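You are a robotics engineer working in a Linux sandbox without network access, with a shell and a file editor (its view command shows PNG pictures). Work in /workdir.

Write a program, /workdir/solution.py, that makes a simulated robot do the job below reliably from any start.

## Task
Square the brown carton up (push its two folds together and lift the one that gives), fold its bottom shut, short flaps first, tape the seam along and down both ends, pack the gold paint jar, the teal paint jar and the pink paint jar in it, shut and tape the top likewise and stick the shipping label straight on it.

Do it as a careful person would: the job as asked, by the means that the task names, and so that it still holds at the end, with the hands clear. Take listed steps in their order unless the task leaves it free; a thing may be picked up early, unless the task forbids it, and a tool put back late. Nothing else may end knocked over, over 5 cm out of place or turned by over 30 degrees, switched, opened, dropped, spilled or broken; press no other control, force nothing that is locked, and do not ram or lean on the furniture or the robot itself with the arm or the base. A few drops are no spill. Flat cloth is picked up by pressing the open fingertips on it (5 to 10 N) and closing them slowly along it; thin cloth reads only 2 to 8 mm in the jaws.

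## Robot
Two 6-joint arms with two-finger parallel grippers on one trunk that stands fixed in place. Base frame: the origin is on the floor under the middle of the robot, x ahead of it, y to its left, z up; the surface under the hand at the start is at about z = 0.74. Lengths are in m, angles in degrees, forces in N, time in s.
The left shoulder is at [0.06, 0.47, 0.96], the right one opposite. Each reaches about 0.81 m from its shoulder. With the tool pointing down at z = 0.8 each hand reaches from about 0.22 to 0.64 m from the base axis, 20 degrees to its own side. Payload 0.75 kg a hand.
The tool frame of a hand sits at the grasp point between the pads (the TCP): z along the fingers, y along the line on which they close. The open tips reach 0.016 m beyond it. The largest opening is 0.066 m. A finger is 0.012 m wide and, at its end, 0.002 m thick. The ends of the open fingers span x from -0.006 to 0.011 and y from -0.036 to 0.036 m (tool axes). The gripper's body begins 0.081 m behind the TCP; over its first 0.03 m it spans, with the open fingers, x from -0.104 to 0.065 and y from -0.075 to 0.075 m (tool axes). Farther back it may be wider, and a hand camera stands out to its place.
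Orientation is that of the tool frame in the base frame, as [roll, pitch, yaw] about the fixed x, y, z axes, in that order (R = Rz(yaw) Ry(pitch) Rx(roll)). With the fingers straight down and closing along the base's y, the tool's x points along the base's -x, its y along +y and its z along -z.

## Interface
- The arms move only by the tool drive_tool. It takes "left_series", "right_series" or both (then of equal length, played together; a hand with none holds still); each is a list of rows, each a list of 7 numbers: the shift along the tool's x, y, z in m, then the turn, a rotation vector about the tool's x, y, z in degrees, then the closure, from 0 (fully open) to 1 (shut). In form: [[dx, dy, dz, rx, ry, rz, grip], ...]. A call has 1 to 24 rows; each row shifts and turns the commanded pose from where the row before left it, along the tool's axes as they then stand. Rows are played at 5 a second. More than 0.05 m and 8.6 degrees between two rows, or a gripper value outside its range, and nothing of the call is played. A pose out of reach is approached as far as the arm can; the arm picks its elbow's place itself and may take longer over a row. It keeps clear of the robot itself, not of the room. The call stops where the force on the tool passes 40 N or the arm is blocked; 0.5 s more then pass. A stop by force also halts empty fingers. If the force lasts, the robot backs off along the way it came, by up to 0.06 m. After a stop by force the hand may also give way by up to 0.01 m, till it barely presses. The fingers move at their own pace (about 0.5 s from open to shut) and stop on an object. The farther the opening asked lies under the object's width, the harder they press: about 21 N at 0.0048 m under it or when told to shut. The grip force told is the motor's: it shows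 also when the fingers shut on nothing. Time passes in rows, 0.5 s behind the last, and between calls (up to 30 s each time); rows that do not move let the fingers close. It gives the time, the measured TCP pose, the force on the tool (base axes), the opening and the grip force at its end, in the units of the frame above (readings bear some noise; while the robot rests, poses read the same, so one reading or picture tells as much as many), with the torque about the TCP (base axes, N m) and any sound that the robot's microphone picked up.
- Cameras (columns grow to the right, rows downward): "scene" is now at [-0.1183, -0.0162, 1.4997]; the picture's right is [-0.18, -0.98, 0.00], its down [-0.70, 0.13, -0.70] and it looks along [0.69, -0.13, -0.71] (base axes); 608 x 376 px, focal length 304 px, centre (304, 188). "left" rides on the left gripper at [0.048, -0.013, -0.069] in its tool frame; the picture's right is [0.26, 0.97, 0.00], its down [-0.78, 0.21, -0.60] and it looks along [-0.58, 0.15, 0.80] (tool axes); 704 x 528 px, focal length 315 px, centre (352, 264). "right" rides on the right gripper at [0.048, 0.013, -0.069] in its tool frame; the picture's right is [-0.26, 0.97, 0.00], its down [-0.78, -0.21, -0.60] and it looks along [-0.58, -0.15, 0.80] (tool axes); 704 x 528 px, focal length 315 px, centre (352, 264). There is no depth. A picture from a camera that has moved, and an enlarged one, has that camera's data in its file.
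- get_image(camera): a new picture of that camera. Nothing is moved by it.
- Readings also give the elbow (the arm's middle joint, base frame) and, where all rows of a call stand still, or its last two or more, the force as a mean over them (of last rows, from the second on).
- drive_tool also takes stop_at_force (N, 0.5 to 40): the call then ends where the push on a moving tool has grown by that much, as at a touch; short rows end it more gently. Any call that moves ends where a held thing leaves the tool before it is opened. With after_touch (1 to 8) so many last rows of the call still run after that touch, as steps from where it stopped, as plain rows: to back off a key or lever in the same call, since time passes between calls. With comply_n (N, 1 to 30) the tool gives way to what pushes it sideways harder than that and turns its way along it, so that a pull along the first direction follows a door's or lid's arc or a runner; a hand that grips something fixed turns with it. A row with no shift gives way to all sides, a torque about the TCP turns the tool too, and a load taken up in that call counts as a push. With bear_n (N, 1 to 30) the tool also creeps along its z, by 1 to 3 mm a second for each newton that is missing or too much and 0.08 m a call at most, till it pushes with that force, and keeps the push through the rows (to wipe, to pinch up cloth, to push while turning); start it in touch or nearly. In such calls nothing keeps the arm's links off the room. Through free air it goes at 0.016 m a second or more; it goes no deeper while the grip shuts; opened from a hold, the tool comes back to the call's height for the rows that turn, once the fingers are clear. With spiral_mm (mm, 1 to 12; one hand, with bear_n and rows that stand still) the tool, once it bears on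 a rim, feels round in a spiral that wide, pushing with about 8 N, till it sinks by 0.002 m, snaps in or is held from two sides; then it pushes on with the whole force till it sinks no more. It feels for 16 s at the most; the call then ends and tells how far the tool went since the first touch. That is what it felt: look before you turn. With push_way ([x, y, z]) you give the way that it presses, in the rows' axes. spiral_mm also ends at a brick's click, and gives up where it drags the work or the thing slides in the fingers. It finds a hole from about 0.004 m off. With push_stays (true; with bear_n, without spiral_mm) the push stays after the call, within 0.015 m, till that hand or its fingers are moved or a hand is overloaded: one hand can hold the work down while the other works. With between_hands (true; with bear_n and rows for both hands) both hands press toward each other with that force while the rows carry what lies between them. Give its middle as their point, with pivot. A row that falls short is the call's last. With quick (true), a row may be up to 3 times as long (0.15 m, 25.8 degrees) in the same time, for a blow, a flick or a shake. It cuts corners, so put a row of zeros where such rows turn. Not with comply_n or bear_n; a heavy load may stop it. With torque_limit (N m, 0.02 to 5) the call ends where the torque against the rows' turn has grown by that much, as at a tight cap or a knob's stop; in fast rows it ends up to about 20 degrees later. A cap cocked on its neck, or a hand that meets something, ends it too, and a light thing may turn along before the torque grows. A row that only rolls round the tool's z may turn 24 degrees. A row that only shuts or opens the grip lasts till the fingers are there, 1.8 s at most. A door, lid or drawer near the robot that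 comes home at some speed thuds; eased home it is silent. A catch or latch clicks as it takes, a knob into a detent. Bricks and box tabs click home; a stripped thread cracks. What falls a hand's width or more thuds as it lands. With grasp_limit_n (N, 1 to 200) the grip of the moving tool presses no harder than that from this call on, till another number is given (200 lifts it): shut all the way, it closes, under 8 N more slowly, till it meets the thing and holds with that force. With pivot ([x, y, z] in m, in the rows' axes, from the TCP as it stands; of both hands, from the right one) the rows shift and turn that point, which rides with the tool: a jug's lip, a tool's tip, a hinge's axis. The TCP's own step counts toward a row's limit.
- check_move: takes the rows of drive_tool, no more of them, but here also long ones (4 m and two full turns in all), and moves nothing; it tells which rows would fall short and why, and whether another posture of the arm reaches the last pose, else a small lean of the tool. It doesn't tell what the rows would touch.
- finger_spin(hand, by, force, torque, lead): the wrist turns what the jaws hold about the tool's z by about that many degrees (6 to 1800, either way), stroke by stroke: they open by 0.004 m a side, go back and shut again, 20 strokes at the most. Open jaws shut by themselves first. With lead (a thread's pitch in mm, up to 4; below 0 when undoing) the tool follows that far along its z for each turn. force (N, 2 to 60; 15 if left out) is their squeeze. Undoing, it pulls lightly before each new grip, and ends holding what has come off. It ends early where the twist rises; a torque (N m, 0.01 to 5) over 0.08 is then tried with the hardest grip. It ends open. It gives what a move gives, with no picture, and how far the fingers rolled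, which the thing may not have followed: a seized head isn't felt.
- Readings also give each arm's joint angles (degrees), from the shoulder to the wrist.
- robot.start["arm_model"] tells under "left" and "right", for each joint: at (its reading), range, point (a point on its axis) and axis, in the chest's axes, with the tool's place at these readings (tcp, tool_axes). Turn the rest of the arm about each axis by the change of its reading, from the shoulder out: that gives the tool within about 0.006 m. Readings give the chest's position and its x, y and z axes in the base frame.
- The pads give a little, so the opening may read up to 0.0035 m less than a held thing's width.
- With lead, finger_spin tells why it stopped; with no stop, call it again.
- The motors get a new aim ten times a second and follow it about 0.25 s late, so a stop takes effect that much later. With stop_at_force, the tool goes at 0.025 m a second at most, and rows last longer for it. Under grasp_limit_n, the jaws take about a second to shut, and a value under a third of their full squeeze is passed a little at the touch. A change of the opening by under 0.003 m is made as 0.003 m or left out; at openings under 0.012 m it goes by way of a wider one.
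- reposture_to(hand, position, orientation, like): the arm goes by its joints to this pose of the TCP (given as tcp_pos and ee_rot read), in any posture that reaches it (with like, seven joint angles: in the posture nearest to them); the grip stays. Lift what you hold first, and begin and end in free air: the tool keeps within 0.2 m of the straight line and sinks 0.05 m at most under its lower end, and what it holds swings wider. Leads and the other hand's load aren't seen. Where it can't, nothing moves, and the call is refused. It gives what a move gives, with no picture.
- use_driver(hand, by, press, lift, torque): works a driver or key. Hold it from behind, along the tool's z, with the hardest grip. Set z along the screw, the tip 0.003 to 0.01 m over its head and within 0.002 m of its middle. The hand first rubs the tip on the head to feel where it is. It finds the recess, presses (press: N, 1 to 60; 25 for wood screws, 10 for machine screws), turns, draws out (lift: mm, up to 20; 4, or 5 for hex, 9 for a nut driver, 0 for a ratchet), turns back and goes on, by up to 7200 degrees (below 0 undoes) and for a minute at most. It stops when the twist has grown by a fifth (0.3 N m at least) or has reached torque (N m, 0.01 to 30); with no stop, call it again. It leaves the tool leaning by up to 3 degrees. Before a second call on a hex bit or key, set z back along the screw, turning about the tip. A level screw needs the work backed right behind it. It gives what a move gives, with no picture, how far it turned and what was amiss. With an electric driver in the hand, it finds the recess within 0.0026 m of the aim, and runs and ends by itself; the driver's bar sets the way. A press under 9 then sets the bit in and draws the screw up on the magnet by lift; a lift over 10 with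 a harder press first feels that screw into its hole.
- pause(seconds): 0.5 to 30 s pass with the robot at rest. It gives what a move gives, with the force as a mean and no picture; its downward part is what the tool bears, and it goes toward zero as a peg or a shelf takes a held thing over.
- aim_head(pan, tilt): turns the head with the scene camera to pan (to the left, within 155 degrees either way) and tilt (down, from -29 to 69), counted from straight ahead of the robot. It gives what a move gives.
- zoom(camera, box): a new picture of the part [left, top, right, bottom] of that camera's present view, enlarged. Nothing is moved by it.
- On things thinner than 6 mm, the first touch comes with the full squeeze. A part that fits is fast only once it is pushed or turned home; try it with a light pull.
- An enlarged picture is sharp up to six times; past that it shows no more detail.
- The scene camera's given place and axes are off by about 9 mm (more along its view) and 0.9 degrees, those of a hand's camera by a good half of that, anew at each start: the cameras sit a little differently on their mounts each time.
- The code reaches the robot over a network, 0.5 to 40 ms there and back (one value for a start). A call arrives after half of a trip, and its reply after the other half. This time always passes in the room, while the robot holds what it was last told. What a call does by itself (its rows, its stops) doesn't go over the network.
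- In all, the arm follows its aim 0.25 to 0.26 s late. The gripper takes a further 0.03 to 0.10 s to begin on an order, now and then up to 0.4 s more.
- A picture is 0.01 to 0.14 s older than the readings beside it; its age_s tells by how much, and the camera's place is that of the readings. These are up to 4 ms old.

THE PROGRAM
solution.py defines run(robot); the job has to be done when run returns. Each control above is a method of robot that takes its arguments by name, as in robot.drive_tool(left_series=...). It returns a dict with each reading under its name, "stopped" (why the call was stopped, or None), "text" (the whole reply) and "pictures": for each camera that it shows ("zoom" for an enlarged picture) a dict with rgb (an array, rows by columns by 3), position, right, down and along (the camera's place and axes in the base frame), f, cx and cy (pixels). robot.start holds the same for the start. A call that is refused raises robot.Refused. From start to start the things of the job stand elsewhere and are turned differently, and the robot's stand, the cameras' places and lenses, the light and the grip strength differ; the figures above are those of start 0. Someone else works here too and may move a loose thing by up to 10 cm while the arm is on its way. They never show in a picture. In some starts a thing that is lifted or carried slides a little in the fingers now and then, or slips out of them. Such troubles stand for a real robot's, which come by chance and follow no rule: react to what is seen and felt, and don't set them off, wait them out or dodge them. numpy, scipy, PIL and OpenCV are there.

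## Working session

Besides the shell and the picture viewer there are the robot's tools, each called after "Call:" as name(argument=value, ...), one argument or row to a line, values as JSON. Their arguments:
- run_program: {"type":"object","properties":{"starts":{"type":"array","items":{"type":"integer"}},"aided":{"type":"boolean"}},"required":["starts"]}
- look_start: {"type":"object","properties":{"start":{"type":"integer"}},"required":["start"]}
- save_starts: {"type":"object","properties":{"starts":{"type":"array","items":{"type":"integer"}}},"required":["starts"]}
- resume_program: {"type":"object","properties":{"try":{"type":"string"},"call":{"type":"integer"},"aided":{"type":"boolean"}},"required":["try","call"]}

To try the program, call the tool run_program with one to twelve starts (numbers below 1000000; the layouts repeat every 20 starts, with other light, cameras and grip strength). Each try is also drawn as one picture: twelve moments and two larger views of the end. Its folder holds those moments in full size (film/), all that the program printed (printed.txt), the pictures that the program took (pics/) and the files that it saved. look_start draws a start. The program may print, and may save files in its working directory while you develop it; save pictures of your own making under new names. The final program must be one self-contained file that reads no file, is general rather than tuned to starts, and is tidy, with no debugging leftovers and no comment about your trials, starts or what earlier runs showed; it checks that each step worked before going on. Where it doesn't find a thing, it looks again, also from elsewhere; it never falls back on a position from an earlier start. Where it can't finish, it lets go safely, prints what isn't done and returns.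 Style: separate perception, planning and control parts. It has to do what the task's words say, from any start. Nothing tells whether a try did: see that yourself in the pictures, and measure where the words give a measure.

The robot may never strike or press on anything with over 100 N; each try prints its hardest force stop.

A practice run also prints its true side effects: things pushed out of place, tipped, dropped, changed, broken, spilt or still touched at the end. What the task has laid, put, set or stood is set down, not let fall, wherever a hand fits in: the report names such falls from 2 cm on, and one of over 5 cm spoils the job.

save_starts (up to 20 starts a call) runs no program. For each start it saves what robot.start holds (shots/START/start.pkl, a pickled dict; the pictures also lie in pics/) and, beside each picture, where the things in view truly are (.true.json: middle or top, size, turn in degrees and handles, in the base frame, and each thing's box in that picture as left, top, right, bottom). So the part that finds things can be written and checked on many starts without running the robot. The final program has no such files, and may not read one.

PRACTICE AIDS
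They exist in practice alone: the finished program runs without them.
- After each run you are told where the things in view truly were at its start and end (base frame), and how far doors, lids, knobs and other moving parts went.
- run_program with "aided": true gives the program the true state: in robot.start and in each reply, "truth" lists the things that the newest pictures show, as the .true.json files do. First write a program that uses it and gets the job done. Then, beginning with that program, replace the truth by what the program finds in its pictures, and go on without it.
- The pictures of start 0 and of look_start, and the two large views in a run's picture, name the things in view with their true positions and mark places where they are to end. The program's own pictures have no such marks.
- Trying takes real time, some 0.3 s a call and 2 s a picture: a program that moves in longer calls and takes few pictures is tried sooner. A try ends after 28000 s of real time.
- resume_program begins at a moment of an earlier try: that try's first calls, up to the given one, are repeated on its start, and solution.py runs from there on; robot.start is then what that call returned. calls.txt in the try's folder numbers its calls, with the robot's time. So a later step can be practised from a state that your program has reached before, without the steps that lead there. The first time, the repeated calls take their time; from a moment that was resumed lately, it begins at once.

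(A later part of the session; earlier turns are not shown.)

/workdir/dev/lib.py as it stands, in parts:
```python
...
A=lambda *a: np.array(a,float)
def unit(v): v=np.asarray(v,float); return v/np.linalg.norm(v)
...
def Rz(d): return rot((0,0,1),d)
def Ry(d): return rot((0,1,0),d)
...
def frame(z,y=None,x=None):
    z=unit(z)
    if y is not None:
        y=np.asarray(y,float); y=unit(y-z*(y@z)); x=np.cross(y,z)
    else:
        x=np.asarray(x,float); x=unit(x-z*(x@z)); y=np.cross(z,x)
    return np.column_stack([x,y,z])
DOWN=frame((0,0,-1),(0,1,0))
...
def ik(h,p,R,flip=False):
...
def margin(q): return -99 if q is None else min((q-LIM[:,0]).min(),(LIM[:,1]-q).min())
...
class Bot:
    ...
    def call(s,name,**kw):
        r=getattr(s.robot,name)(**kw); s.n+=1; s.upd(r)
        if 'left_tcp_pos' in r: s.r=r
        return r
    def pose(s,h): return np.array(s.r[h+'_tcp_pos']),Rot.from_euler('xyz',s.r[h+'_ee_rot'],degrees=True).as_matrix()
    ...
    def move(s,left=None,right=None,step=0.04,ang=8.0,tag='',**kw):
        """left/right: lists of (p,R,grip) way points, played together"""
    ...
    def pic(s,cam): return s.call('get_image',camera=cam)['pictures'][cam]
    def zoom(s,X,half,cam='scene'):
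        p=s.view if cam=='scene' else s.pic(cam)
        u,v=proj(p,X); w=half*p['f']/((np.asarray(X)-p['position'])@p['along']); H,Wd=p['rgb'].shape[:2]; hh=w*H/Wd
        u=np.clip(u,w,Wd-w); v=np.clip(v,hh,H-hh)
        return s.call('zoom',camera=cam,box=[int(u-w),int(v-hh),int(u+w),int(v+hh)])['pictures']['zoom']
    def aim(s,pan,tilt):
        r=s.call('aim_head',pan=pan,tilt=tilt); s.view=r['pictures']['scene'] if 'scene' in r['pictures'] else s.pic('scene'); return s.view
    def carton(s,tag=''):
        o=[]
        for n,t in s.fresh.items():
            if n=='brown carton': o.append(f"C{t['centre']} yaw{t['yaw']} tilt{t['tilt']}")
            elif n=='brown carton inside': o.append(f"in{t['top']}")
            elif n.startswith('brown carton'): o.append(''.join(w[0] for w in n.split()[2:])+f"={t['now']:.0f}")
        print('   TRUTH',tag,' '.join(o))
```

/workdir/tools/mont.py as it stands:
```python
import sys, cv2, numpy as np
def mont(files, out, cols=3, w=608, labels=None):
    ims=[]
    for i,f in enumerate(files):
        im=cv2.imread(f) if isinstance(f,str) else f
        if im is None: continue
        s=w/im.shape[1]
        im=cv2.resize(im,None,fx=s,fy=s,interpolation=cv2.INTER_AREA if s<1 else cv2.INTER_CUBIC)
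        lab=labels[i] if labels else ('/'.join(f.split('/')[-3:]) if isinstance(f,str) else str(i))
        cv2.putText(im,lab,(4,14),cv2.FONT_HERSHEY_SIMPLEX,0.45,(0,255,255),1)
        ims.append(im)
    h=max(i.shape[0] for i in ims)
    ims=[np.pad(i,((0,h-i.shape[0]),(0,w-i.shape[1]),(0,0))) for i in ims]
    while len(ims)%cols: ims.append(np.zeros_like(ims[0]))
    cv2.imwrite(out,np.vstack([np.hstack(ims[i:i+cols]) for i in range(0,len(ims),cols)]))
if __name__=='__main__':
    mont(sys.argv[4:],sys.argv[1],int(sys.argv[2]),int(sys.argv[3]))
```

```bash
cd /workdir; cat > dev/x.py <<'E'
def campose(h,pos,look,up):
    # tool pose that puts the hand camera at pos, looking at look, with picture-up about up
    sg=1 if h=='left' else -1
    al=unit((-0.58,0.15*sg,0.80)); ri=unit((0.26*sg,0.97,0)); ri=unit(ri-al*(ri@al)); C=np.column_stack([ri,np.cross(al,ri),al])
    a=unit(np.asarray(look)-pos); d=-np.asarray(up,float); d=unit(d-a*(d@a)); W=np.column_stack([np.cross(d,a),d,a])
    R=W@C.T
    return np.asarray(pos)-R@A(0.048,-0.013*sg,-0.069),R
def run(robot):
    b=Bot(robot)
    b.move(left=(A(.3,.35,1.1),DOWN,0),right=(A(.3,-.33,1.15),DOWN,0))
    b.aim(-45,50); print(b.fresh.keys())
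    g=b.T['red tape gun']; print(g)
    c=np.array(g['centre'])
    b.zoom(c+A(.08,0,0),0.12)
    b.zoom(c,0.25)
    for p,R in [(c+A(0.05,0,0.2),DOWN@Ry(-25)),(c+A(0.1,0,0.12),DOWN@Ry(20)),(c+A(0.1,0.05,0.1),Rz(-60)@DOWN@Ry(10)),(c+A(0.1,-0.05,0.1),Rz(60)@DOWN@Ry(10)),(c+A(0.16,0,0.08),Rz(140)@DOWN@Ry(10))]:
        q=ik('right',p,R); print(q,margin(q))
        if margin(q)<0: continue
        b.move(right=(p,R,0)); b.pic('right'); print(b.fresh.keys())
    for n,t in b.T.items(): print(t)
E
cat dev/lib.py dev/x.py > solution.py
```

```text
(no output)
```

Call:
run_program(
  starts=[17],
  aided=true,
)

```text
start 17: the program ran to its end; ended at 16 s after 15 calls; force stops 0; side effects: none; picture: runs/003_start17/film.png
truly, at the start (base frame, m): brown carton middle [0.423, -0.124, 0.742], turned -101.0 degrees; gold paint jar middle [0.38, 0.093, 0.772], turned -106.0 degrees; brown carton inside top [0.382, -0.116, 0.818], turned -101.0 degrees; teal paint jar middle [0.482, 0.119, 0.772], turned -28.0 degrees; pink paint jar middle [0.42, 0.202, 0.772], turned 53.0 degrees; shipping label middle [0.6, 0.162, 0.815], turned -101.0 degrees; brown carton left wall middle [0.43, -0.089, 0.748], turned to 2.0 degrees (shut 90.0, open 0.0); brown carton left bottom flap middle [0.349, -0.074, 0.748], turned to 0.0 degrees (shut 90.0, open 0.0); brown carton front bottom flap middle [0.338, -0.108, 0.742], turned to 0.0 degrees (shut 90.0, open 0.0); brown carton left top flap middle [0.511, -0.105, 0.748], turned to 0.0 degrees (shut 90.0, open 0.0); brown carton back wall middle [0.395, -0.271, 0.751], turned to 178.0 degrees (shut 90.0, open 0.0); brown carton front top flap middle [0.508, -0.14, 0.742], turned to 0.0 degrees (shut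 90.0, open 0.0); brown carton back bottom flap middle [0.31, -0.255, 0.751], turned to 0.0 degrees (shut 90.0, open 0.0); brown carton back top flap middle [0.48, -0.287, 0.751], turned to 0.0 degrees (shut 90.0, open 0.0); carton leaflet middle [0.674, -0.144, 0.873], turned -89.0 degrees; red tape gun middle [0.433, -0.465, 0.769], turned 13.0 degrees
truly, at the end (base frame, m): 
truly, parts that move: brown carton left wall turns from 90 (shut) to 0 (open) degrees: 2 at the start, 2 to 2 on the way, 2 at the end; brown carton left bottom flap turns from 90 (shut) to 0 (open) degrees: 0 at the start, 0 to 0 on the way, 0 at the end; brown carton front bottom flap turns from 90 (shut) to 0 (open) degrees: 0 at the start, 0 to 0 on the way, 0 at the end; brown carton left top flap turns from 90 (shut) to 0 (open) degrees: 0 at the start, 0 to 0 on the way, 0 at the end; brown carton back wall turns from 90 (shut) to 0 (open) degrees: 178 at the start, 178 to 178 on the way, 178 at the end; brown carton front top flap turns from 90 (shut) to 0 (open) degrees: 0 at the start, 0 to 0 on the way, 0 at the end; brown carton back bottom flap turns from 90 (shut) to 0 (open) degrees: 0 at the start, 0 to 0 on the way, 0 at the end; brown carton back top flap turns from 90 (shut) to 0 (open) degrees: 0 at the start, 0 to 0 on the way, 0 at the end
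, 0.815], 'size': [0.076, 0.114, 0.0], 'yaw': -101.0, 'tilt': 0, 'foot_top_z': [0.814, 0.816]}
{'name': 'brown carton left wall', 'centre': [0.43, -0.089, 0.748], 'moves': 'turns', 'axis': [-0.98, 0.19, 0.0], 'pivot': [0.416, -0.163, 0.749], 'now': 2.0, 'shut_open': [90.0, 0.0]}
{'name': 'brown carton left bottom flap', 'centre': [0.349, -0.074, 0.748], 'handles': [[0.315, -0.092, 0.749]], 'moves': 'turns', 'axis': [-0.19, -0.98, 0.03], 'pivot': [0.386, -0.081, 0.748], 'now': 0.0, 'shut_open': [90.0, 0.0]}
{'name': 'brown carton front bottom flap', 'centre': [0.338, -0.108, 0.742], 'handles': [[0.316, -0.067, 0.742]], 'moves': 'turns', 'axis': [0.19, 0.98, 0.0], 'pivot': [0.376, -0.115, 0.742], 'now': 0.0, 'shut_open': [90.0, 0.0]}
{'name': 'brown carton left top flap', 'centre': [0.511, -0.105, 0.748], 'handles': [[0.54, -0.11, 0.748]], 'moves': 'turns', 'axis': [0.19, 0.98, -0.03], 'pivot': [0.473, -0.098, 0.748], 'now': 0.0, 'shut_open': [90.0, 0.0]}
{'name': 'brown carton back wall', 'centre': [0.395, -0.271, 0.751], 'moves': 'turns', 'axis': [-0.98, 0.19, 0.0], 'pivot': [0.374, -0.379, 0.749], 'now': 178.0, 'shut_open': [90.0, 0.0]}
{'name': 'brown carton front top flap', 'centre': [0.508, -0.14, 0.742], 'handles': [[0.537, -0.146, 0.742]], 'moves': 'turns', 'axis': [-0.19, -0.98, 0.0], 'pivot': [0.47, -0.133, 0.742], 'now': 0.0, 'shut_open': [90.0, 0.0]}
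{'name': 'brown carton back bottom flap', 'centre': [0.31, -0.255, 0.751], 'handles': [[0.274, -0.284, 0.751]], 'moves': 'turns', 'axis': [-0.19, -0.98, 0.0], 'pivot': [0.348, -0.262, 0.751], 'now': 0.0, 'shut_open': [90.0, 0.0]}
{'name': 'brown carton back top flap', 'centre': [0.48, -0.287, 0.751], 'handles': [[0.509, -0.293, 0.751]], 'moves': 'turns', 'axis': [0.19, 0.98, 0.0], 'pivot': [0.442, -0.28, 0.751], 'now': 0.0, 'shut_open': [90.0, 0.0]}
{'name': 'carton leaflet', 'centre': [0.674, -0.144, 0.873], 'size': [0.42, 0.193, 0.265], 'yaw': -89.0, 'tilt': 0, 'foot_top_z': [0.74, 1.005]}
{'name': 'red tape gun', 'centre': [0.433, -0.465, 0.769], 'size': [0.307, 0.125, 0.058], 'yaw': 13.0, 'tilt': 0, 'foot_top_z': [0.74, 0.798], 'handles': [[0.347, -0.504, 0.769]]}
{'name': 'purple t-shirt', 'centre': [0.399, 0.403, 0.761], 'corners': [[0.326, 0.484, 0.749], [0.296, 0.349, 0.75], [0.46, 0.315, 0.755], [0.447, 0.511, 0.755]], 'top_z': 0.798, 'own_corners': [[0.356, 0.395, 0.745], [0.342, 0.422, 0.742], [0.385, 0.358, 0.741], [0.342, 0.476, 0.741]], 'lies_open': 0.27, 'neck': [0.438, 0.392, 0.746]}
```

```bash
cd /workdir; d=runs/003_start17; grep -v "^{'name\|dict_keys" $d/printed.txt | cut -c1-200; ls $d/pics/*.png; python3 tools/mont.py v/a.png 3 640 $(ls $d/pics/*.png | grep -v 000_)
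```

```text
#1 t=2.2  l p=[0.3023 0.3491 1.0977] e=[ 2.3 -0.9 -2.3] r=[-0.   0.4 -0. ] F=[8.3, -4.6, 4.5] w=0.066 g=0.1
#1 t=2.2  r p=[ 0.3021 -0.3289  1.1464] e=[ 2.1  1.1 -3.6] r=[-0.3  0.8 -0.1] F=[-0.4, 0.1, -7.8] w=0.066 g=0.1
[  0.846   -0.0832 111.605   -0.5196  43.4817   1.1437] 66.39498231555335
#6 t=5.9  r p=[ 0.4833 -0.4659  0.9745] e=[ 0.3 -0.9  5.5] r=[ 0.9 -0.2  0. ] F=[0.2, 0.4, 3.6] w=0.066 g=0.0
[ 0.5292 42.8298 59.2032  0.1828 97.9662  0.5226] 27.17021656013989
#8 t=7.7  r p=[ 0.5307 -0.4638  0.8892] e=[-2.3  1.2  0.2] r=[ 1.  -0.5 -0.2] F=[-17.0, -0.5, -0.8] w=0.066 g=0.0
[ 2.915  32.9024 79.3468  9.3261 72.5601 59.7401] 37.097589892439046
#10 t=9.9  r p=[ 0.532  -0.4146  0.8563] e=[ -1.    0.4 -12.7] r=[0.6 2.  0.2] F=[16.0, 0.1, -2.1] w=0.066 g=0.2
[ -1.7485  32.8264  79.4811  -9.2203  72.6764 -58.6139] 37.173592975098614
#12 t=13.4  r p=[ 0.5305 -0.5119  0.8545] e=[ -2.5   3.1 -14.5] r=[ 1.3  1.9 -0.4] F=[16.8, -0.4, -1.5] w=0.066 g=0.0
[   3.0845   37.5416   75.1269   -7.8543   60.2267 -133.4341] 32.458380803116796
#14 t=16.0  r p=[ 0.5891 -0.4658  0.8501] e=[-3.9 -0.8  1.1] r=[ 0.9  0.4 -0.5] F=[-14.1, -1.7, 1.1] w=0.066 g=0.0
runs/003_start17/pics/000_left.png
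runs/003_start17/pics/000_right.png
runs/003_start17/pics/000_scene.png
runs/003_start17/pics/003_scene.png
runs/003_start17/pics/004_zoom.png
runs/003_start17/pics/005_zoom.png
runs/003_start17/pics/007_right.png
runs/003_start17/pics/009_right.png
runs/003_start17/pics/012_right.png
runs/003_start17/pics/014_right.png
runs/003_start17/pics/017_right.png
```

View /workdir/v/a.png

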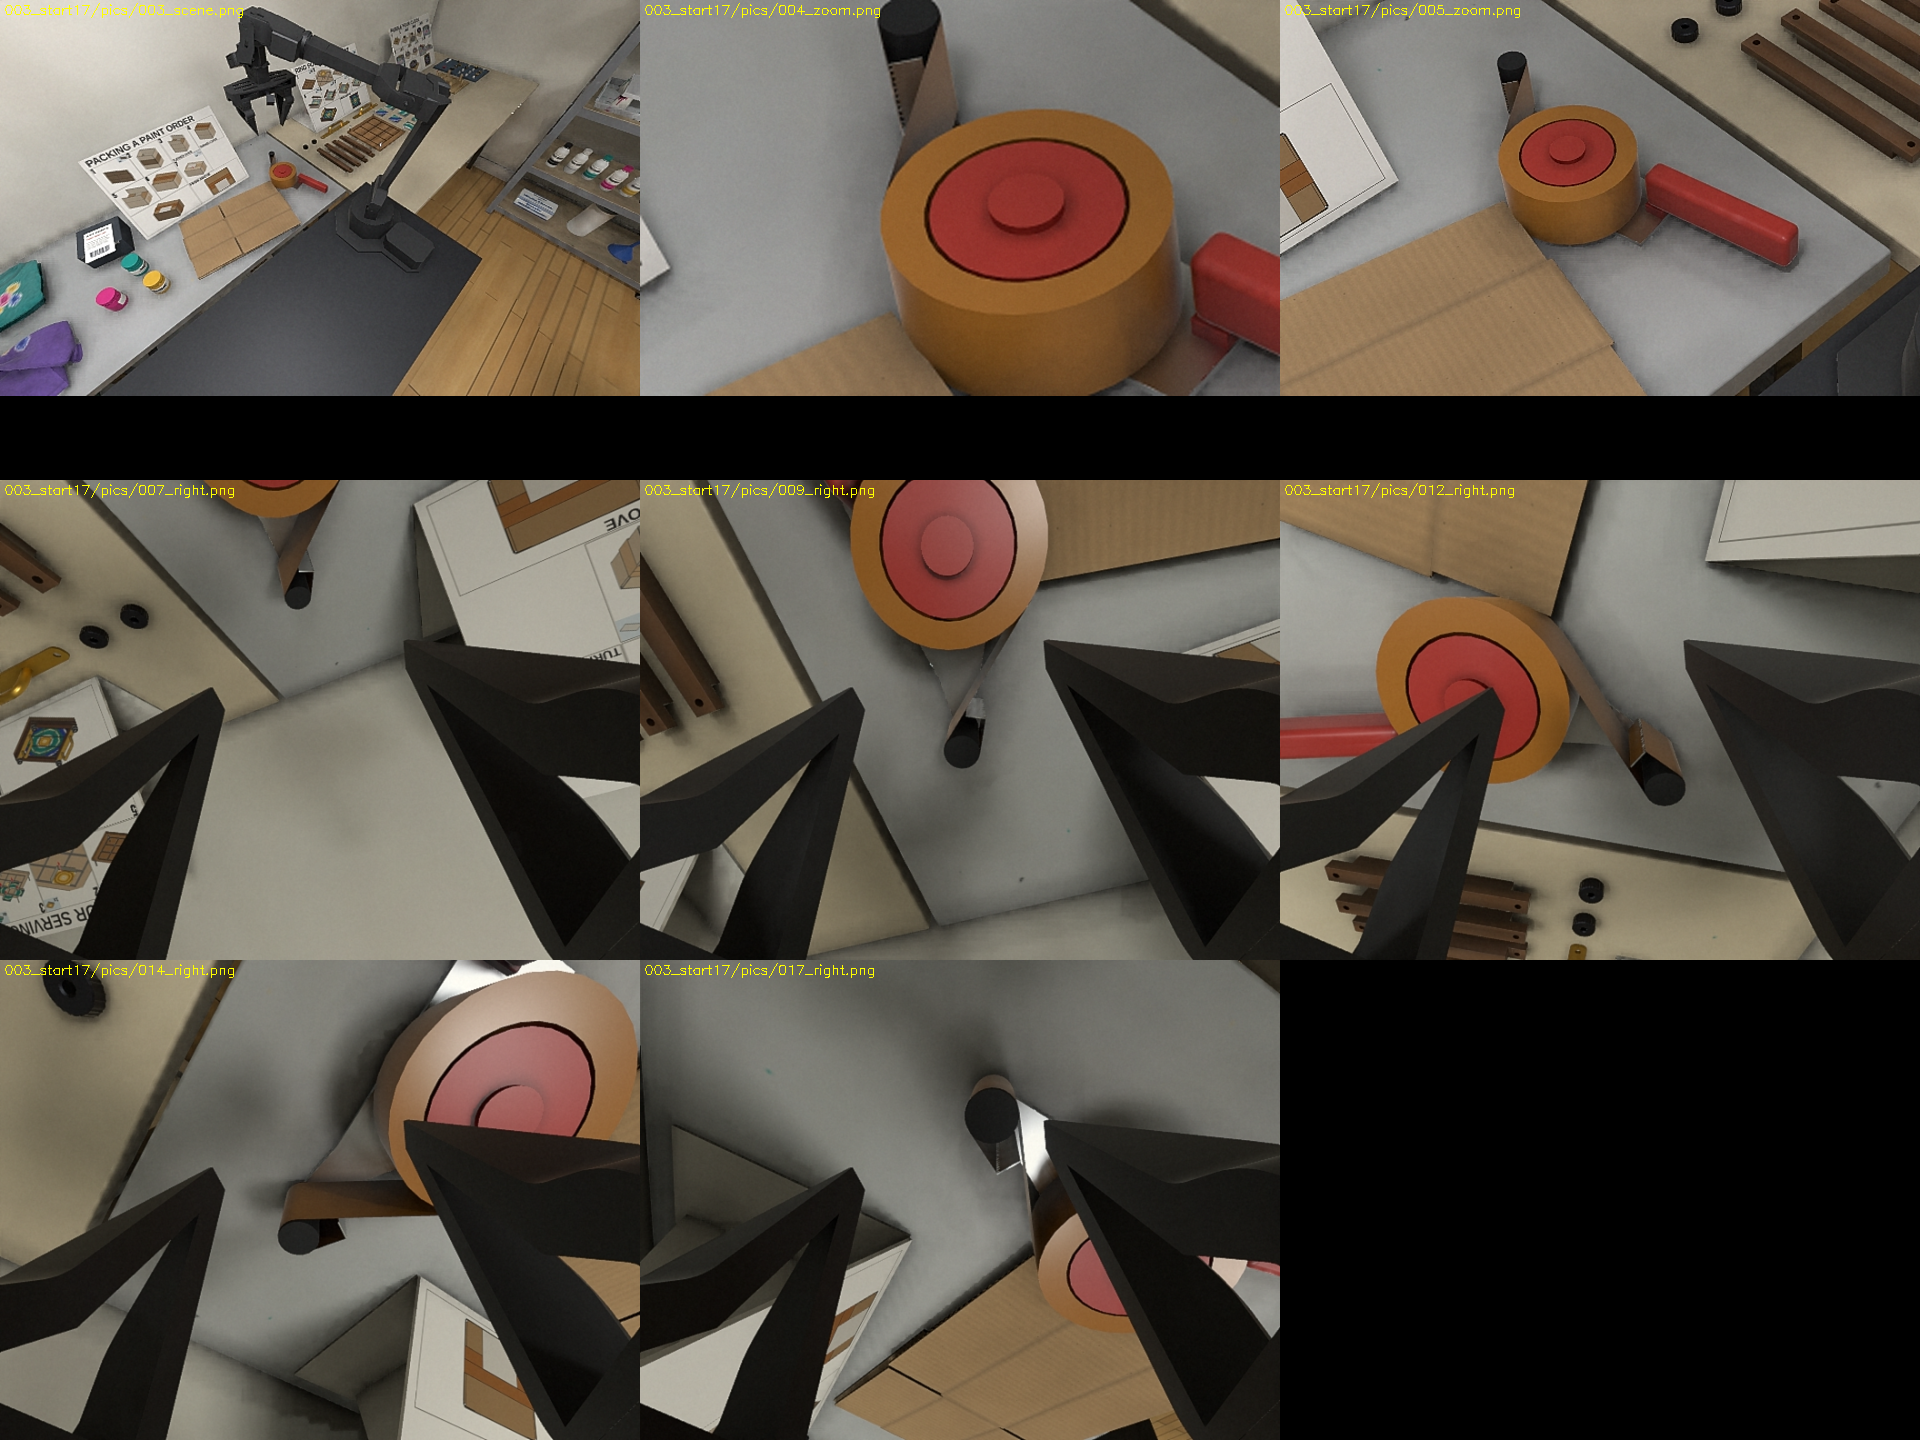

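```bash
cd /workdir; cat >> dev/lib.py <<'E'
def settle(b,goals,n=2,tol=0.0015,tag='settle'):
    """shift the command till the read pose is at the goal"""
    for i in range(n):
        W={}
        for h,(p,R) in goals.items():
            mp,mR=b.pose(h)
            if np.linalg.norm(mp-p)>tol: W[h]=(b.cmd[h][0]+(p-mp),R@mR.T@b.cmd[h][1],None)
        if not W: return
        b.move(**W,tag=tag)
E
cat > dev/x.py <<'E'
def run(robot):
    b=Bot(robot)
    c=b.T['brown carton']; C=np.array(c['centre']); Y=Rz(c['yaw']+90)
    P=lambda x,y,z: A(C[0],C[1],0.74)+Y@A(x,y,z)
    b.move(left=(A(.3,.15,1.05),frame((0,-1,0),x=(0,0,-1)),1),right=(A(.3,-.15,1.05),frame((0,1,0),x=(-1,0,0)),0))
    b.aim(0,50); b.zoom(A(.3,.22,1.05),0.17); b.zoom(A(.3,-.22,1.05),0.17)
    RL=Y@frame((0,-np.sin(np.radians(35)),-np.cos(np.radians(35))),x=(0,1,0))
    RR=Y@frame((0,np.sin(np.radians(30)),-np.cos(np.radians(30))),x=(0,-1,0))
    tl=lambda p:p-RL[:,2]*0.016
    tr=lambda p:p-RR[:,2]*0.016
    print(ik('left',tl(P(0,.125,0)),RL),ik('right',tr(P(0,-.275,0)),RR))
    b.move(left=(tl(P(0,.125,0.1)),RL,1),right=(tr(P(0,-.275,0.1)),RR,1))
    b.move(left=(tl(P(0,.125,0.02)),RL,1),right=(tr(P(0,-.275,0.02)),RR,1),step=0.02)
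    for k in range(5):
        z=0.012-k*0.006
        b.move(left=(tl(P(0,.125,z)),RL,1),right=(tr(P(0,-.275,z)),RR,1),step=0.003,tag=f'z{z:.3f}')
    b.zoom(P(0,.125,0),0.09); b.zoom(P(0,-.275,0),0.09); b.carton()
E
cat dev/lib.py dev/x.py > solution.py
```

```text
(no output)
```

Call:
run_program(
  starts=[11],
  aided=true,
)

```text
start 11: the program ran to its end; ended at 15 s after 14 calls; force stops 0; side effects: order pink is still touched; order pink does not stay where it was left; picture: runs/004_start11/film.png
truly, at the start (base frame, m): brown carton middle [0.478, -0.075, 0.742], turned -90.0 degrees; gold paint jar middle [0.506, 0.213, 0.772], turned 55.0 degrees; brown carton inside top [0.436, -0.075, 0.818], turned -90.0 degrees; teal paint jar middle [0.361, 0.187, 0.772], turned 16.0 degrees; pink paint jar middle [0.463, 0.09, 0.772], turned -39.0 degrees; shipping label middle [0.62, 0.18, 0.815], turned -90.0 degrees; purple t-shirt middle [0.449, 0.403, 0.761], its own corners (two of the hem, then the upper outer ends) [[0.406, 0.395, 0.745], [0.392, 0.422, 0.742], [0.435, 0.358, 0.741], [0.392, 0.477, 0.741]], the middle of its top edge [0.488, 0.392, 0.746], 27% lying open; label feeder middle [0.646, 0.18, 0.777], turned -90.0 degrees; folded teal t-shirt middle [0.7, 0.421, 0.77], turned -89.0 degrees; brown carton left bottom flap middle [0.396, -0.04, 0.748], turned to 0.0 degrees (shut 90.0, open 0.0); brown carton front bottom flap middle [0.392, -0.075, 0.742], turned to 0.0 degrees (shut 90.0, open 0.0); folded teal t-shirt middle [0.706, 0.427, 0.75], turned -91.0 degrees; brown carton back bottom flap middle [0.392, -0.225, 0.751], turned to 0.0 degrees (shut 90.0, open 0.0); brown carton left wall middle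 [0.478, -0.04, 0.748], turned to 2.0 degrees (shut 90.0, open 0.0); brown carton back wall middle [0.478, -0.225, 0.751], turned to 178.0 degrees (shut 90.0, open 0.0); brown carton left top flap middle [0.56, -0.04, 0.748], turned to 0.0 degrees (shut 90.0, open 0.0)
truly, at the end (base frame, m): brown carton middle [0.478, -0.075, 0.742], turned -90.0 degrees; gold paint jar middle [0.506, 0.213, 0.772], turned 55.0 degrees; brown carton inside top [0.436, -0.075, 0.818], turned -90.0 degrees; teal paint jar middle [0.361, 0.187, 0.772], turned 16.0 degrees; pink paint jar middle [0.464, 0.09, 0.777], turned -35.0 degrees; shipping label middle [0.62, 0.18, 0.815], turned -90.0 degrees; brown carton right wall middle [0.478, -0.26, 0.744], turned to 2.0 degrees (shut 90.0, open 0.0); brown carton left wall middle [0.478, -0.04, 0.748], turned to 2.0 degrees (shut 90.0, open 0.0); red tape gun middle [0.509, -0.456, 0.769], turned 10.0 degrees; brown carton left top flap middle [0.56, -0.04, 0.748], turned to 0.0 degrees (shut 90.0, open 0.0); brown carton right top flap middle [0.561, -0.26, 0.744], turned to -0.0 degrees (shut 90.0, open 0.0); brown carton right bottom flap middle [0.396, -0.26, 0.744], turned to -0.0 degrees (shut 90.0, open 0.0); brown carton back wall middle [0.478, -0.225, 0.751], turned to 178.0 degrees (shut 90.0, open 0.0); brown carton left bottom flap middle [0.396, -0.04, 0.748], turned to 0.0 degrees (shut 90.0, open 0.0); brown carton front top flap middle [0.564, -0.075, 0.742], turned to 0.0 degrees (shut 90.0, open 0.0); brown carton back top flap middle [0.564, -0.225, 0.751], turned to 0.0 degrees (shut 90.0, open 0.0)
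truly, parts that move: brown carton left bottom flap turns from 90 (shut) to 0 (open) degrees: 0 at the start, 0 to 0 on the way, 0 at the end; brown carton front bottom flap turns from 90 (shut) to 0 (open) degrees: 0 at the start, 0 to 0 on the way, 0 at the end; brown carton back bottom flap turns from 90 (shut) to 0 (open) degrees: 0 at the start, 0 to 0 on the way, 0 at the end; brown carton left wall turns from 90 (shut) to 0 (open) degrees: 2 at the start, 2 to 2 on the way, 2 at the end; brown carton back wall turns from 90 (shut) to 0 (open) degrees: 178 at the start, 178 to 178 on the way, 178 at the end; brown carton left top flap turns from 90 (shut) to 0 (open) degrees: 0 at the start, 0 to 0 on the way, 0 at the end; brown carton back top flap turns from 90 (shut) to 0 (open) degrees: 0 at the start, 0 to 0 on the way, 0 at the end; brown carton front top flap turns from 90 (shut) to 0 (open) degrees: 0 at the start, 0 to 0 on the way, 0 at the end
#1 t=3.8  l p=[0.2987 0.1522 1.0516] e=[-1.3  2.2  1.6] r=[ 0.6 -0.7  0.4] F=[-3.7, 3.0, 1.9] w=0.0 g=26.0
#1 t=3.8  r p=[ 0.2988 -0.1503  1.0569] e=[-1.2 -0.3  6.9] r=[ 0.2 -0.7  0.2] F=[1.9, 0.8, 5.2] w=0.066 g=0.1
[ 35.3291  51.9299  75.1891  45.9289  40.6401 -87.2211] [   1.6649   37.6238  103.6835   43.3169   46.7625 -120.9367]
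#6 t=8.3  l p=[0.4782 0.0619 0.8547] e=[0.2 2.7 1.6] r=[ 0.3 -0.4  0.3] F=[-11.9, 7.7, 1.0] w=0.0 g=26.1
#6 t=8.3  r p=[ 0.4756 -0.3537  0.8566] e=[-2.4  4.3  2.7] r=[ 1.2  0.6 -0.1] F=[-7.3, 0.7, 2.3] w=0.0 g=25.8
#7 t=9.6  l p=[0.4872 0.0513 0.807 ] e=[ 9.2 -7.9 33.9] r=[-2.2 -2.2  0.9] F=[-6.4, 2.9, 19.8] w=0.0 g=25.2
#7 t=9.6  r p=[ 0.4799 -0.3544  0.78  ] e=[1.9 3.6 6.1] r=[ 0.9 -0.3  0. ] F=[3.4, -0.1, 3.2] w=0.0 g=25.7
#8 t=10.8 z0.012 l p=[0.4903 0.0483 0.806 ] e=[ 12.3 -10.9  40.9] r=[-2.8 -2.8  1.1] F=[-5.8, 2.7, 21.4] w=0.0 g=26.0
#8 t=10.8 z0.012 r p=[ 0.4786 -0.3542  0.7703] e=[0.6 3.8 4.4] r=[1. 0. 0.] F=[-1.2, -0.2, 3.7] w=0.0 g=26.0
#9 t=11.7 z0.006 l p=[0.4918 0.0508 0.7957] e=[13.8 -8.4 36.6] r=[-2.4 -2.6  1.4] F=[-2.3, 5.1, 21.5] w=0.0 g=25.8
#9 t=11.7 z0.006 r p=[ 0.4781 -0.3537  0.7643] e=[0.1 4.3 4.4] r=[1.  0.1 0.1] F=[-2.6, 0.3, 4.7] w=0.0 g=26.2
#10 t=12.6 z0.000 l p=[0.4936 0.0515 0.7955] e=[15.6 -7.7 42.4] r=[-2.5 -2.7  1.5] F=[-6.5, 7.2, 26.0] w=0.0 g=25.5
#10 t=12.6 z0.000 r p=[ 0.4765 -0.3536  0.757 ] e=[-1.5  4.4  3.1] r=[1.  0.3 0.2] F=[-5.9, -1.6, 4.6] w=0.0 g=25.3
#11 t=13.6 z-0.006 l p=[0.4966 0.0505 0.7956] e=[18.6 -8.7 48.5] r=[-3.  -3.2  1.9] F=[-6.0, 6.2, 27.8] w=0.0 g=25.3
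#11 t=13.6 z-0.006 r p=[ 0.4768 -0.3536  0.7566] e=[-1.2  4.4  8.7] r=[1.1 0.2 0.2] F=[-14.2, -4.1, 18.4] w=0.0 g=25.6
#12 t=14.5 z-0.012 l p=[0.4986 0.0497 0.7957] e=[20.6 -9.5 54.6] r=[-3.4 -3.6  2.1] F=[-5.5, 7.0, 31.3] w=0.0 g=26.1
#12 t=14.5 z-0.012 r p=[ 0.4769 -0.3535  0.7566] e=[-1.1  4.5 14.7] r=[1.3 0.2 0.2] F=[-23.1, -7.3, 30.2] w=0.0 g=25.6
   TRUTH  C[0.478, -0.075, 0.742] yaw-90.0 tilt0 in[0.436, -0.075, 0.818] lw=2 ltf=0 bw=178 lbf=0 ftf=0 btf=0 bbf=0 fbf=0
```

```bash
cd /workdir; d=runs/004_start11; python3 tools/mont.py v/a.png 2 800 $(ls $d/pics/*zoom.png)
```

```text
(no output)
```

View /workdir/v/a.png

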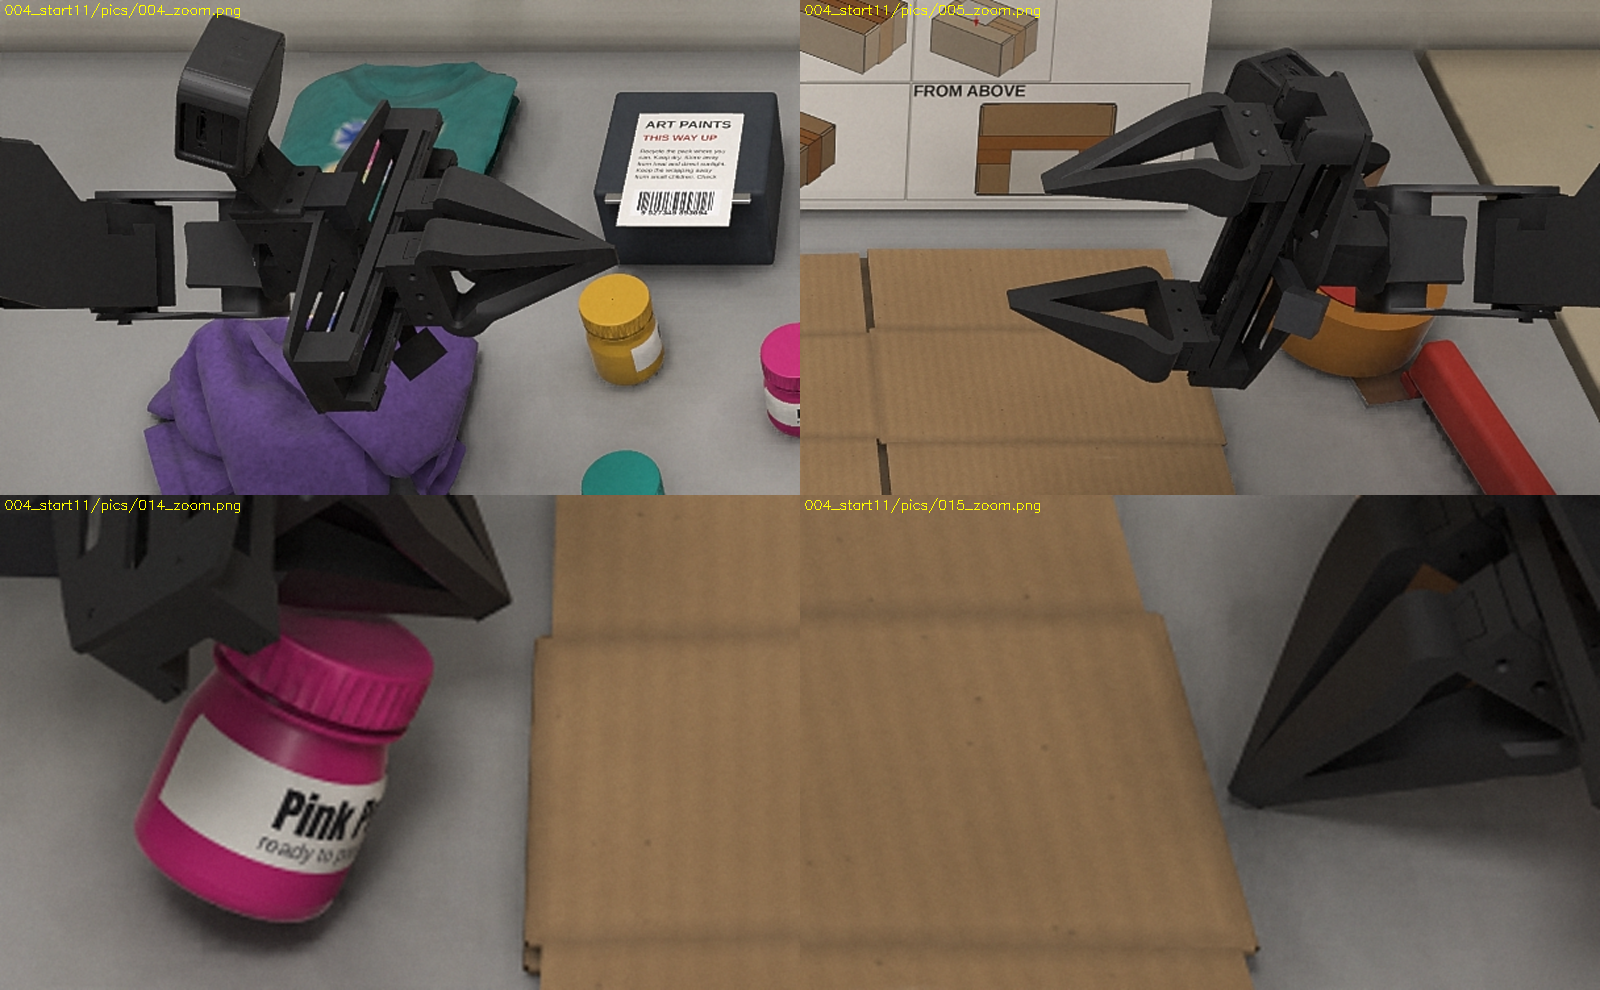

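```bash
cd /workdir; cat > dev/x.py <<'E'
def run(robot):
    b=Bot(robot)
    c=b.T['brown carton']; C=np.array(c['centre']); Y=Rz(c['yaw']+90)
    P=lambda x,y,z: A(C[0],C[1],0.74)+Y@A(x,y,z)
    b.aim(-10,50)
    sn=lambda d:np.sin(np.radians(d)); cs=lambda d:np.cos(np.radians(d))
    RL=Y@frame((0,-sn(40),-cs(40)),x=(0,1,0))
    RR=Y@frame((0,sn(35),-cs(35)),x=(0,-1,0))
    tl=lambda p:p-RL[:,2]*0.016
    tr=lambda p:p-RR[:,2]*0.016
    b.move(left=(tl(P(0,.125,0.12)),RL,1),right=(tr(P(0,-.28,0.12)),RR,1))
    b.move(left=(tl(P(0,.125,0.02)),RL,1),right=(tr(P(0,-.28,0.02)),RR,1),step=0.02)
    b.move(left=(tl(P(0,.125,-0.004)),RL,1),right=(tr(P(0,-.28,-0.003)),RR,1),step=0.005)
    b.move(left=(tl(P(0,.11,-0.004)),RL,1),right=(tr(P(0,-.252,-0.002)),RR,1),step=0.005)
    b.zoom(P(0,-.075,0.03),0.25); b.carton('pushed')
    def arc(a,r=0.15,out=0.0): return tr(P(0,-.11-r*cs(a)-out*sn(a),r*sn(a)-out*cs(a)))
    b.move(right=[(arc(a,0.14),RR) for a in (4,8,12,16,20)],step=0.005)
    b.zoom(P(0,-.075,0.03),0.25); b.carton('20')
    a0=20
    for a1 in (50,90,105,120,135):
        b.move(right=[(arc(a,0.135),RR) for a in np.arange(a0+5,a1+1,5)],step=0.015)
        b.zoom(P(0,-.0,0.07),0.25); b.carton(f'at {a1}')
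        a0=a1
        if a1>=90:
            b.move(right=[(arc(a,0.135),RR) for a in np.arange(a1-5,54,-5)],step=0.015); a0=55
            b.carton('back'); b.call('pause',seconds=5); b.carton('later')
E
cat dev/lib.py dev/x.py > solution.py
cat > tools/last.sh <<'E'
#!/bin/bash
ls -d /workdir/runs/* | sort | tail -${1:-1}
E
chmod +x tools/last.sh
```

```text
(no output)
```

Call:
run_program(
  starts=[14],
  aided=true,
)

```text
start 14: the program ran to its end; ended at 59 s after 27 calls; force stops 0; side effects: order carton left is still touched; picture: runs/005_start14/film.png
truly, at the start (base frame, m): brown carton middle [0.378, -0.125, 0.742], turned -90.0 degrees; gold paint jar middle [0.285, 0.065, 0.772], turned -83.0 degrees; brown carton inside top [0.336, -0.125, 0.818], turned -90.0 degrees; teal paint jar middle [0.323, 0.197, 0.772], turned 6.0 degrees; pink paint jar middle [0.405, 0.152, 0.772], turned 20.0 degrees; shipping label middle [0.52, 0.13, 0.815], turned -90.0 degrees; brown carton left bottom flap middle [0.296, -0.09, 0.748], turned to 0.0 degrees (shut 90.0, open 0.0); brown carton front bottom flap middle [0.292, -0.125, 0.742], turned to 0.0 degrees (shut 90.0, open 0.0); brown carton left wall middle [0.378, -0.09, 0.748], turned to 2.0 degrees (shut 90.0, open 0.0); brown carton back bottom flap middle [0.292, -0.275, 0.751], turned to 0.0 degrees (shut 90.0, open 0.0); brown carton back wall middle [0.378, -0.275, 0.751], turned to 178.0 degrees (shut 90.0, open 0.0); label feeder middle [0.546, 0.13, 0.777], turned -90.0 degrees; purple t-shirt middle [0.349, 0.353, 0.761], its own corners (two of the hem, then the upper outer ends) [[0.306, 0.345, 0.745], [0.292, 0.372, 0.742], [0.335, 0.308, 0.741], [0.292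, 0.426, 0.741]], the middle of its top edge [0.388, 0.342, 0.746], 27% lying open; brown carton left top flap middle [0.46, -0.09, 0.748], turned to 0.0 degrees (shut 90.0, open 0.0); brown carton front top flap middle [0.464, -0.125, 0.742], turned to 0.0 degrees (shut 90.0, open 0.0); brown carton back top flap middle [0.464, -0.275, 0.751], turned to 0.0 degrees (shut 90.0, open 0.0)
truly, at the end (base frame, m): brown carton middle [0.38, -0.123, 0.742], turned -92.0 degrees; gold paint jar middle [0.285, 0.065, 0.772], turned -83.0 degrees; brown carton inside top [0.338, -0.122, 0.818], turned -92.0 degrees; teal paint jar middle [0.323, 0.197, 0.772], turned 6.0 degrees; pink paint jar middle [0.405, 0.152, 0.772], turned 20.0 degrees; shipping label middle [0.52, 0.13, 0.815], turned -90.0 degrees; brown carton left wall middle [0.381, -0.088, 0.748], turned to 2.0 degrees (shut 90.0, open 0.0); brown carton left top flap middle [0.463, -0.091, 0.748], turned to 0.0 degrees (shut 90.0, open 0.0); brown carton left bottom flap middle [0.299, -0.085, 0.748], turned to 0.0 degrees (shut 90.0, open 0.0); brown carton back wall middle [0.374, -0.273, 0.751], turned to 178.0 degrees (shut 90.0, open 0.0); brown carton front top flap middle [0.466, -0.126, 0.742], turned to 0.0 degrees (shut 90.0, open 0.0); brown carton back top flap middle [0.461, -0.276, 0.751], turned to 0.0 degrees (shut 90.0, open 0.0); brown carton front bottom flap middle [0.293, -0.12, 0.742], turned to 0.0 degrees (shut 90.0, open 0.0); brown carton back bottom flap middle [0.288, -0.27, 0.751], turned to 0.0 degrees (shut 90.0, open 0.0); label feeder middle [0.546, 0.13, 0.777], turned -90.0 degrees; red tape gun middle [0.432, -0.518, 0.769], turned 12.0 degrees
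truly, parts that move: brown carton left bottom flap turns from 90 (shut) to 0 (open) degrees: 0 at the start, 0 to 0 on the way, 0 at the end; brown carton front bottom flap turns from 90 (shut) to 0 (open) degrees: 0 at the start, 0 to 0 on the way, 0 at the end; brown carton left wall turns from 90 (shut) to 0 (open) degrees: 2 at the start, 2 to 2 on the way, 2 at the end; brown carton back bottom flap turns from 90 (shut) to 0 (open) degrees: 0 at the start, 0 to 0 on the way, 0 at the end; brown carton back wall turns from 90 (shut) to 0 (open) degrees: 178 at the start, 178 to 178 on the way, 178 at the end; brown carton left top flap turns from 90 (shut) to 0 (open) degrees: 0 at the start, 0 to 0 on the way, 0 at the end; brown carton front top flap turns from 90 (shut) to 0 (open) degrees: 0 at the start, 0 to 0 on the way, 0 at the end; brown carton back top flap turns from 90 (shut) to 0 (open) degrees: 0 at the start, 0 to 0 on the way, 0 at the end
, -0.122, 0.742] yaw-92.0 tilt0 in[0.337, -0.12, 0.818] lw=2 bw=178 ltf=0 lbf=0 btf=0 bbf=0 ftf=0 fbf=0
#12 t=16.1  r p=[ 0.3737 -0.2451  0.885 ] e=[-4.3 -0.9 -3.1] r=[ 0.4  1.  -0. ] F=[-4.3, -2.0, -3.7] w=0.0 g=24.6
   TRUTH at 90 C[0.379, -0.122, 0.742] yaw-92.0 tilt0 in[0.337, -0.12, 0.818] lw=2 ltf=0 lbf=0 bw=178 ftf=0 fbf=0 bbf=0 btf=0
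#14 t=18.1  r p=[ 0.3805 -0.3183  0.8691] e=[2.5 3.3 5.4] r=[ 0.7 -1.   0. ] F=[1.2, 0.8, 3.8] w=0.0 g=24.5
   TRUTH back C[0.38, -0.122, 0.742] yaw-92.0 tilt0 in[0.337, -0.121, 0.818] lw=2 ltf=0 lbf=0 bw=178 ftf=0 btf=0 fbf=0 bbf=0
   TRUTH later C[0.38, -0.123, 0.742] yaw-92.0 tilt0 in[0.337, -0.121, 0.818] lw=2 ltf=0 lbf=0 bw=178 ftf=0 btf=0 fbf=0 bbf=0
#16 t=26.1  r p=[ 0.3757 -0.2113  0.886 ] e=[-2.3 -2.1  2.5] r=[ 0.5 -0.1  0.2] F=[-8.6, -5.0, 1.6] w=0.0 g=24.1
   TRUTH at 105 C[0.38, -0.123, 0.742] yaw-92.0 tilt0 in[0.338, -0.121, 0.818] lw=2 ltf=0 lbf=0 ftf=0 bw=178 fbf=0 bbf=0 btf=0
#18 t=28.6  r p=[ 0.3795 -0.3183  0.8684] e=[1.5 3.3 4.7] r=[ 0.7 -0.7 -0. ] F=[2.4, 0.5, 1.1] w=0.0 g=24.3
   TRUTH back C[0.38, -0.123, 0.742] yaw-92.0 tilt0 in[0.338, -0.121, 0.818] lw=2 ltf=0 lbf=0 bw=178 ftf=0 btf=0 fbf=0 bbf=0
   TRUTH later C[0.38, -0.123, 0.742] yaw-92.0 tilt0 in[0.338, -0.122, 0.818] lw=2 ltf=0 lbf=0 bw=178 ftf=0 btf=0 fbf=0 bbf=0
#20 t=37.2  r p=[ 0.3759 -0.1782  0.8734] e=[-2.1 -1.5  3.4] r=[ 0.4 -0.2  0.3] F=[-7.7, -4.5, 1.8] w=0.0 g=24.0
   TRUTH at 120 C[0.38, -0.123, 0.742] yaw-92.0 tilt0 in[0.338, -0.122, 0.818] lw=2 ltf=0 lbf=0 ftf=0 fbf=0 bw=178 bbf=0 btf=0
#22 t=40.4  r p=[ 0.3807 -0.3188  0.8693] e=[2.7 2.8 5.6] r=[ 0.7 -0.9  0.1] F=[1.0, 0.7, 3.6] w=0.0 g=24.2
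   TRUTH back C[0.38, -0.123, 0.742] yaw-92.0 tilt0 in[0.338, -0.122, 0.818] lw=2 ltf=0 lbf=0 bw=178 ftf=0 btf=0 fbf=0 bbf=0
   TRUTH later C[0.38, -0.123, 0.742] yaw-92.0 tilt0 in[0.338, -0.122, 0.818] lw=2 ltf=0 lbf=0 bw=178 ftf=0 btf=0 fbf=0 bbf=0
#24 t=49.6  r p=[ 0.3766 -0.1503  0.8525] e=[-1.4 -1.6  3.9] r=[ 0.4 -0.1  0.1] F=[-7.1, -5.9, 3.0] w=0.0 g=24.1
   TRUTH at 135 C[0.38, -0.123, 0.742] yaw-92.0 tilt0 in[0.338, -0.122, 0.818] lw=2 ltf=0 lbf=0 fbf=0 ftf=0 bw=178 bbf=0 btf=0
#26 t=53.3  r p=[ 0.3802 -0.318   0.8684] e=[2.2 3.6 4.7] r=[ 0.7 -0.9 -0. ] F=[2.4, 0.1, 3.2] w=0.0 g=24.0
   TRUTH back C[0.38, -0.123, 0.742] yaw-92.0 tilt0 in[0.338, -0.122, 0.818] lw=2 ltf=0 lbf=0 bw=178 ftf=0 btf=0 fbf=0 bbf=0
   TRUTH later C[0.38, -0.123, 0.742] yaw-92.0 tilt0 in[0.338, -0.122, 0.818] lw=2 ltf=0 lbf=0 bw=178 ftf=0 btf=0 fbf=0 bbf=0
```

```bash
cd /workdir; d=$(tools/last.sh); head -20 $d/printed.txt; python3 tools/mont.py v/a.png 3 600 $(ls $d/pics/*zoom.png)
```

```text
#3 t=4.4  l p=[0.3758 0.011  0.8747] e=[-2.2  0.7  2.4] r=[ 0.2 -0.2  0. ] F=[-8.3, 8.0, 0.9] w=0.0 g=24.4
#3 t=4.4  r p=[ 0.3754 -0.4107  0.8744] e=[-2.6  3.5  1.3] r=[ 0.8 -0.  -0.2] F=[-8.2, 2.0, 1.3] w=0.0 g=24.2
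#4 t=6.1  l p=[0.3783 0.0091 0.7774] e=[ 0.3 -1.2  5.1] r=[-0.1  0.  -0.1] F=[-2.8, 3.9, 3.7] w=0.0 g=23.9
#4 t=6.1  r p=[ 0.3806 -0.4115  0.7758] e=[2.6 2.7 2.7] r=[ 1.1 -0.3 -0.1] F=[0.4, -1.2, 4.4] w=0.0 g=23.9
#5 t=7.8  l p=[0.3768 0.0108 0.7517] e=[-1.2  0.5  3.4] r=[ 0.1  0.2 -0.1] F=[-6.2, 7.1, 5.8] w=0.0 g=23.6
#5 t=7.8  r p=[ 0.3846 -0.4085  0.7666] e=[ 6.6  5.7 16.5] r=[ 1.4 -2.4  0.4] F=[-12.0, 0.4, 32.7] w=0.0 g=24.6
#6 t=9.5  l p=[0.3812 0.0002 0.7534] e=[3.2 4.9 5.1] r=[ 0.1 -0.1  0.3] F=[-10.2, 20.1, 12.0] w=0.0 g=24.2
#6 t=9.5  r p=[ 0.3861 -0.3911  0.7603] e=[ 8.1 -4.9  9.2] r=[ 0.8 -2.   0.1] F=[-3.2, -15.1, 23.0] w=0.0 g=24.1
   TRUTH pushed C[0.381, -0.12, 0.745] yaw-91.0 tilt2 in[0.339, -0.122, 0.822] lw=2 ltf=0 bw=178 lbf=0 btf=0 ftf=0 bbf=0 fbf=-0
#8 t=12.3  r p=[ 0.3781 -0.3732  0.7956] e=[ 0.1  2.5 -5.4] r=[ 0.9  0.6 -0.2] F=[7.1, -0.3, -7.3] w=0.0 g=24.7
   TRUTH 20 C[0.379, -0.121, 0.742] yaw-92.0 tilt0 in[0.337, -0.12, 0.818] lw=2 bw=178 ltf=0 lbf=0 btf=0 bbf=0 ftf=0 fbf=0
#10 t=14.0  r p=[ 0.3731 -0.3297  0.8491] e=[-4.9  1.3 -7.4] r=[ 0.7  1.4 -0.2] F=[-1.6, -0.2, -6.8] w=0.0 g=24.2
   TRUTH at 50 C[0.379, -0.122, 0.742] yaw-92.0 tilt0 in[0.337, -0.12, 0.818] lw=2 bw=178 ltf=0 lbf=0 btf=0 bbf=0 ftf=0 fbf=0
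#12 t=16.1  r p=[ 0.3737 -0.2451  0.885 ] e=[-4.3 -0.9 -3.1] r=[ 0.4  1.  -0. ] F=[-4.3, -2.0, -3.7] w=0.0 g=24.6
   TRUTH at 90 C[0.379, -0.122, 0.742] yaw-92.0 tilt0 in[0.337, -0.12, 0.818] lw=2 ltf=0 lbf=0 bw=178 ftf=0 fbf=0 bbf=0 btf=0
#14 t=18.1  r p=[ 0.3805 -0.3183  0.8691] e=[2.5 3.3 5.4] r=[ 0.7 -1.   0. ] F=[1.2, 0.8, 3.8] w=0.0 g=24.5
   TRUTH back C[0.38, -0.122, 0.742] yaw-92.0 tilt0 in[0.337, -0.121, 0.818] lw=2 ltf=0 lbf=0 bw=178 ftf=0 btf=0 fbf=0 bbf=0
   TRUTH later C[0.38, -0.123, 0.742] yaw-92.0 tilt0 in[0.337, -0.121, 0.818] lw=2 ltf=0 lbf=0 bw=178 ftf=0 btf=0 fbf=0 bbf=0
#16 t=26.1  r p=[ 0.3757 -0.2113  0.886 ] e=[-2.3 -2.1  2.5] r=[ 0.5 -0.1  0.2] F=[-8.6, -5.0, 1.6] w=0.0 g=24.1
   TRUTH at 105 C[0.38, -0.123, 0.742] yaw-92.0 tilt0 in[0.338, -0.121, 0.818] lw=2 ltf=0 lbf=0 ftf=0 bw=178 fbf=0 bbf=0 btf=0
```

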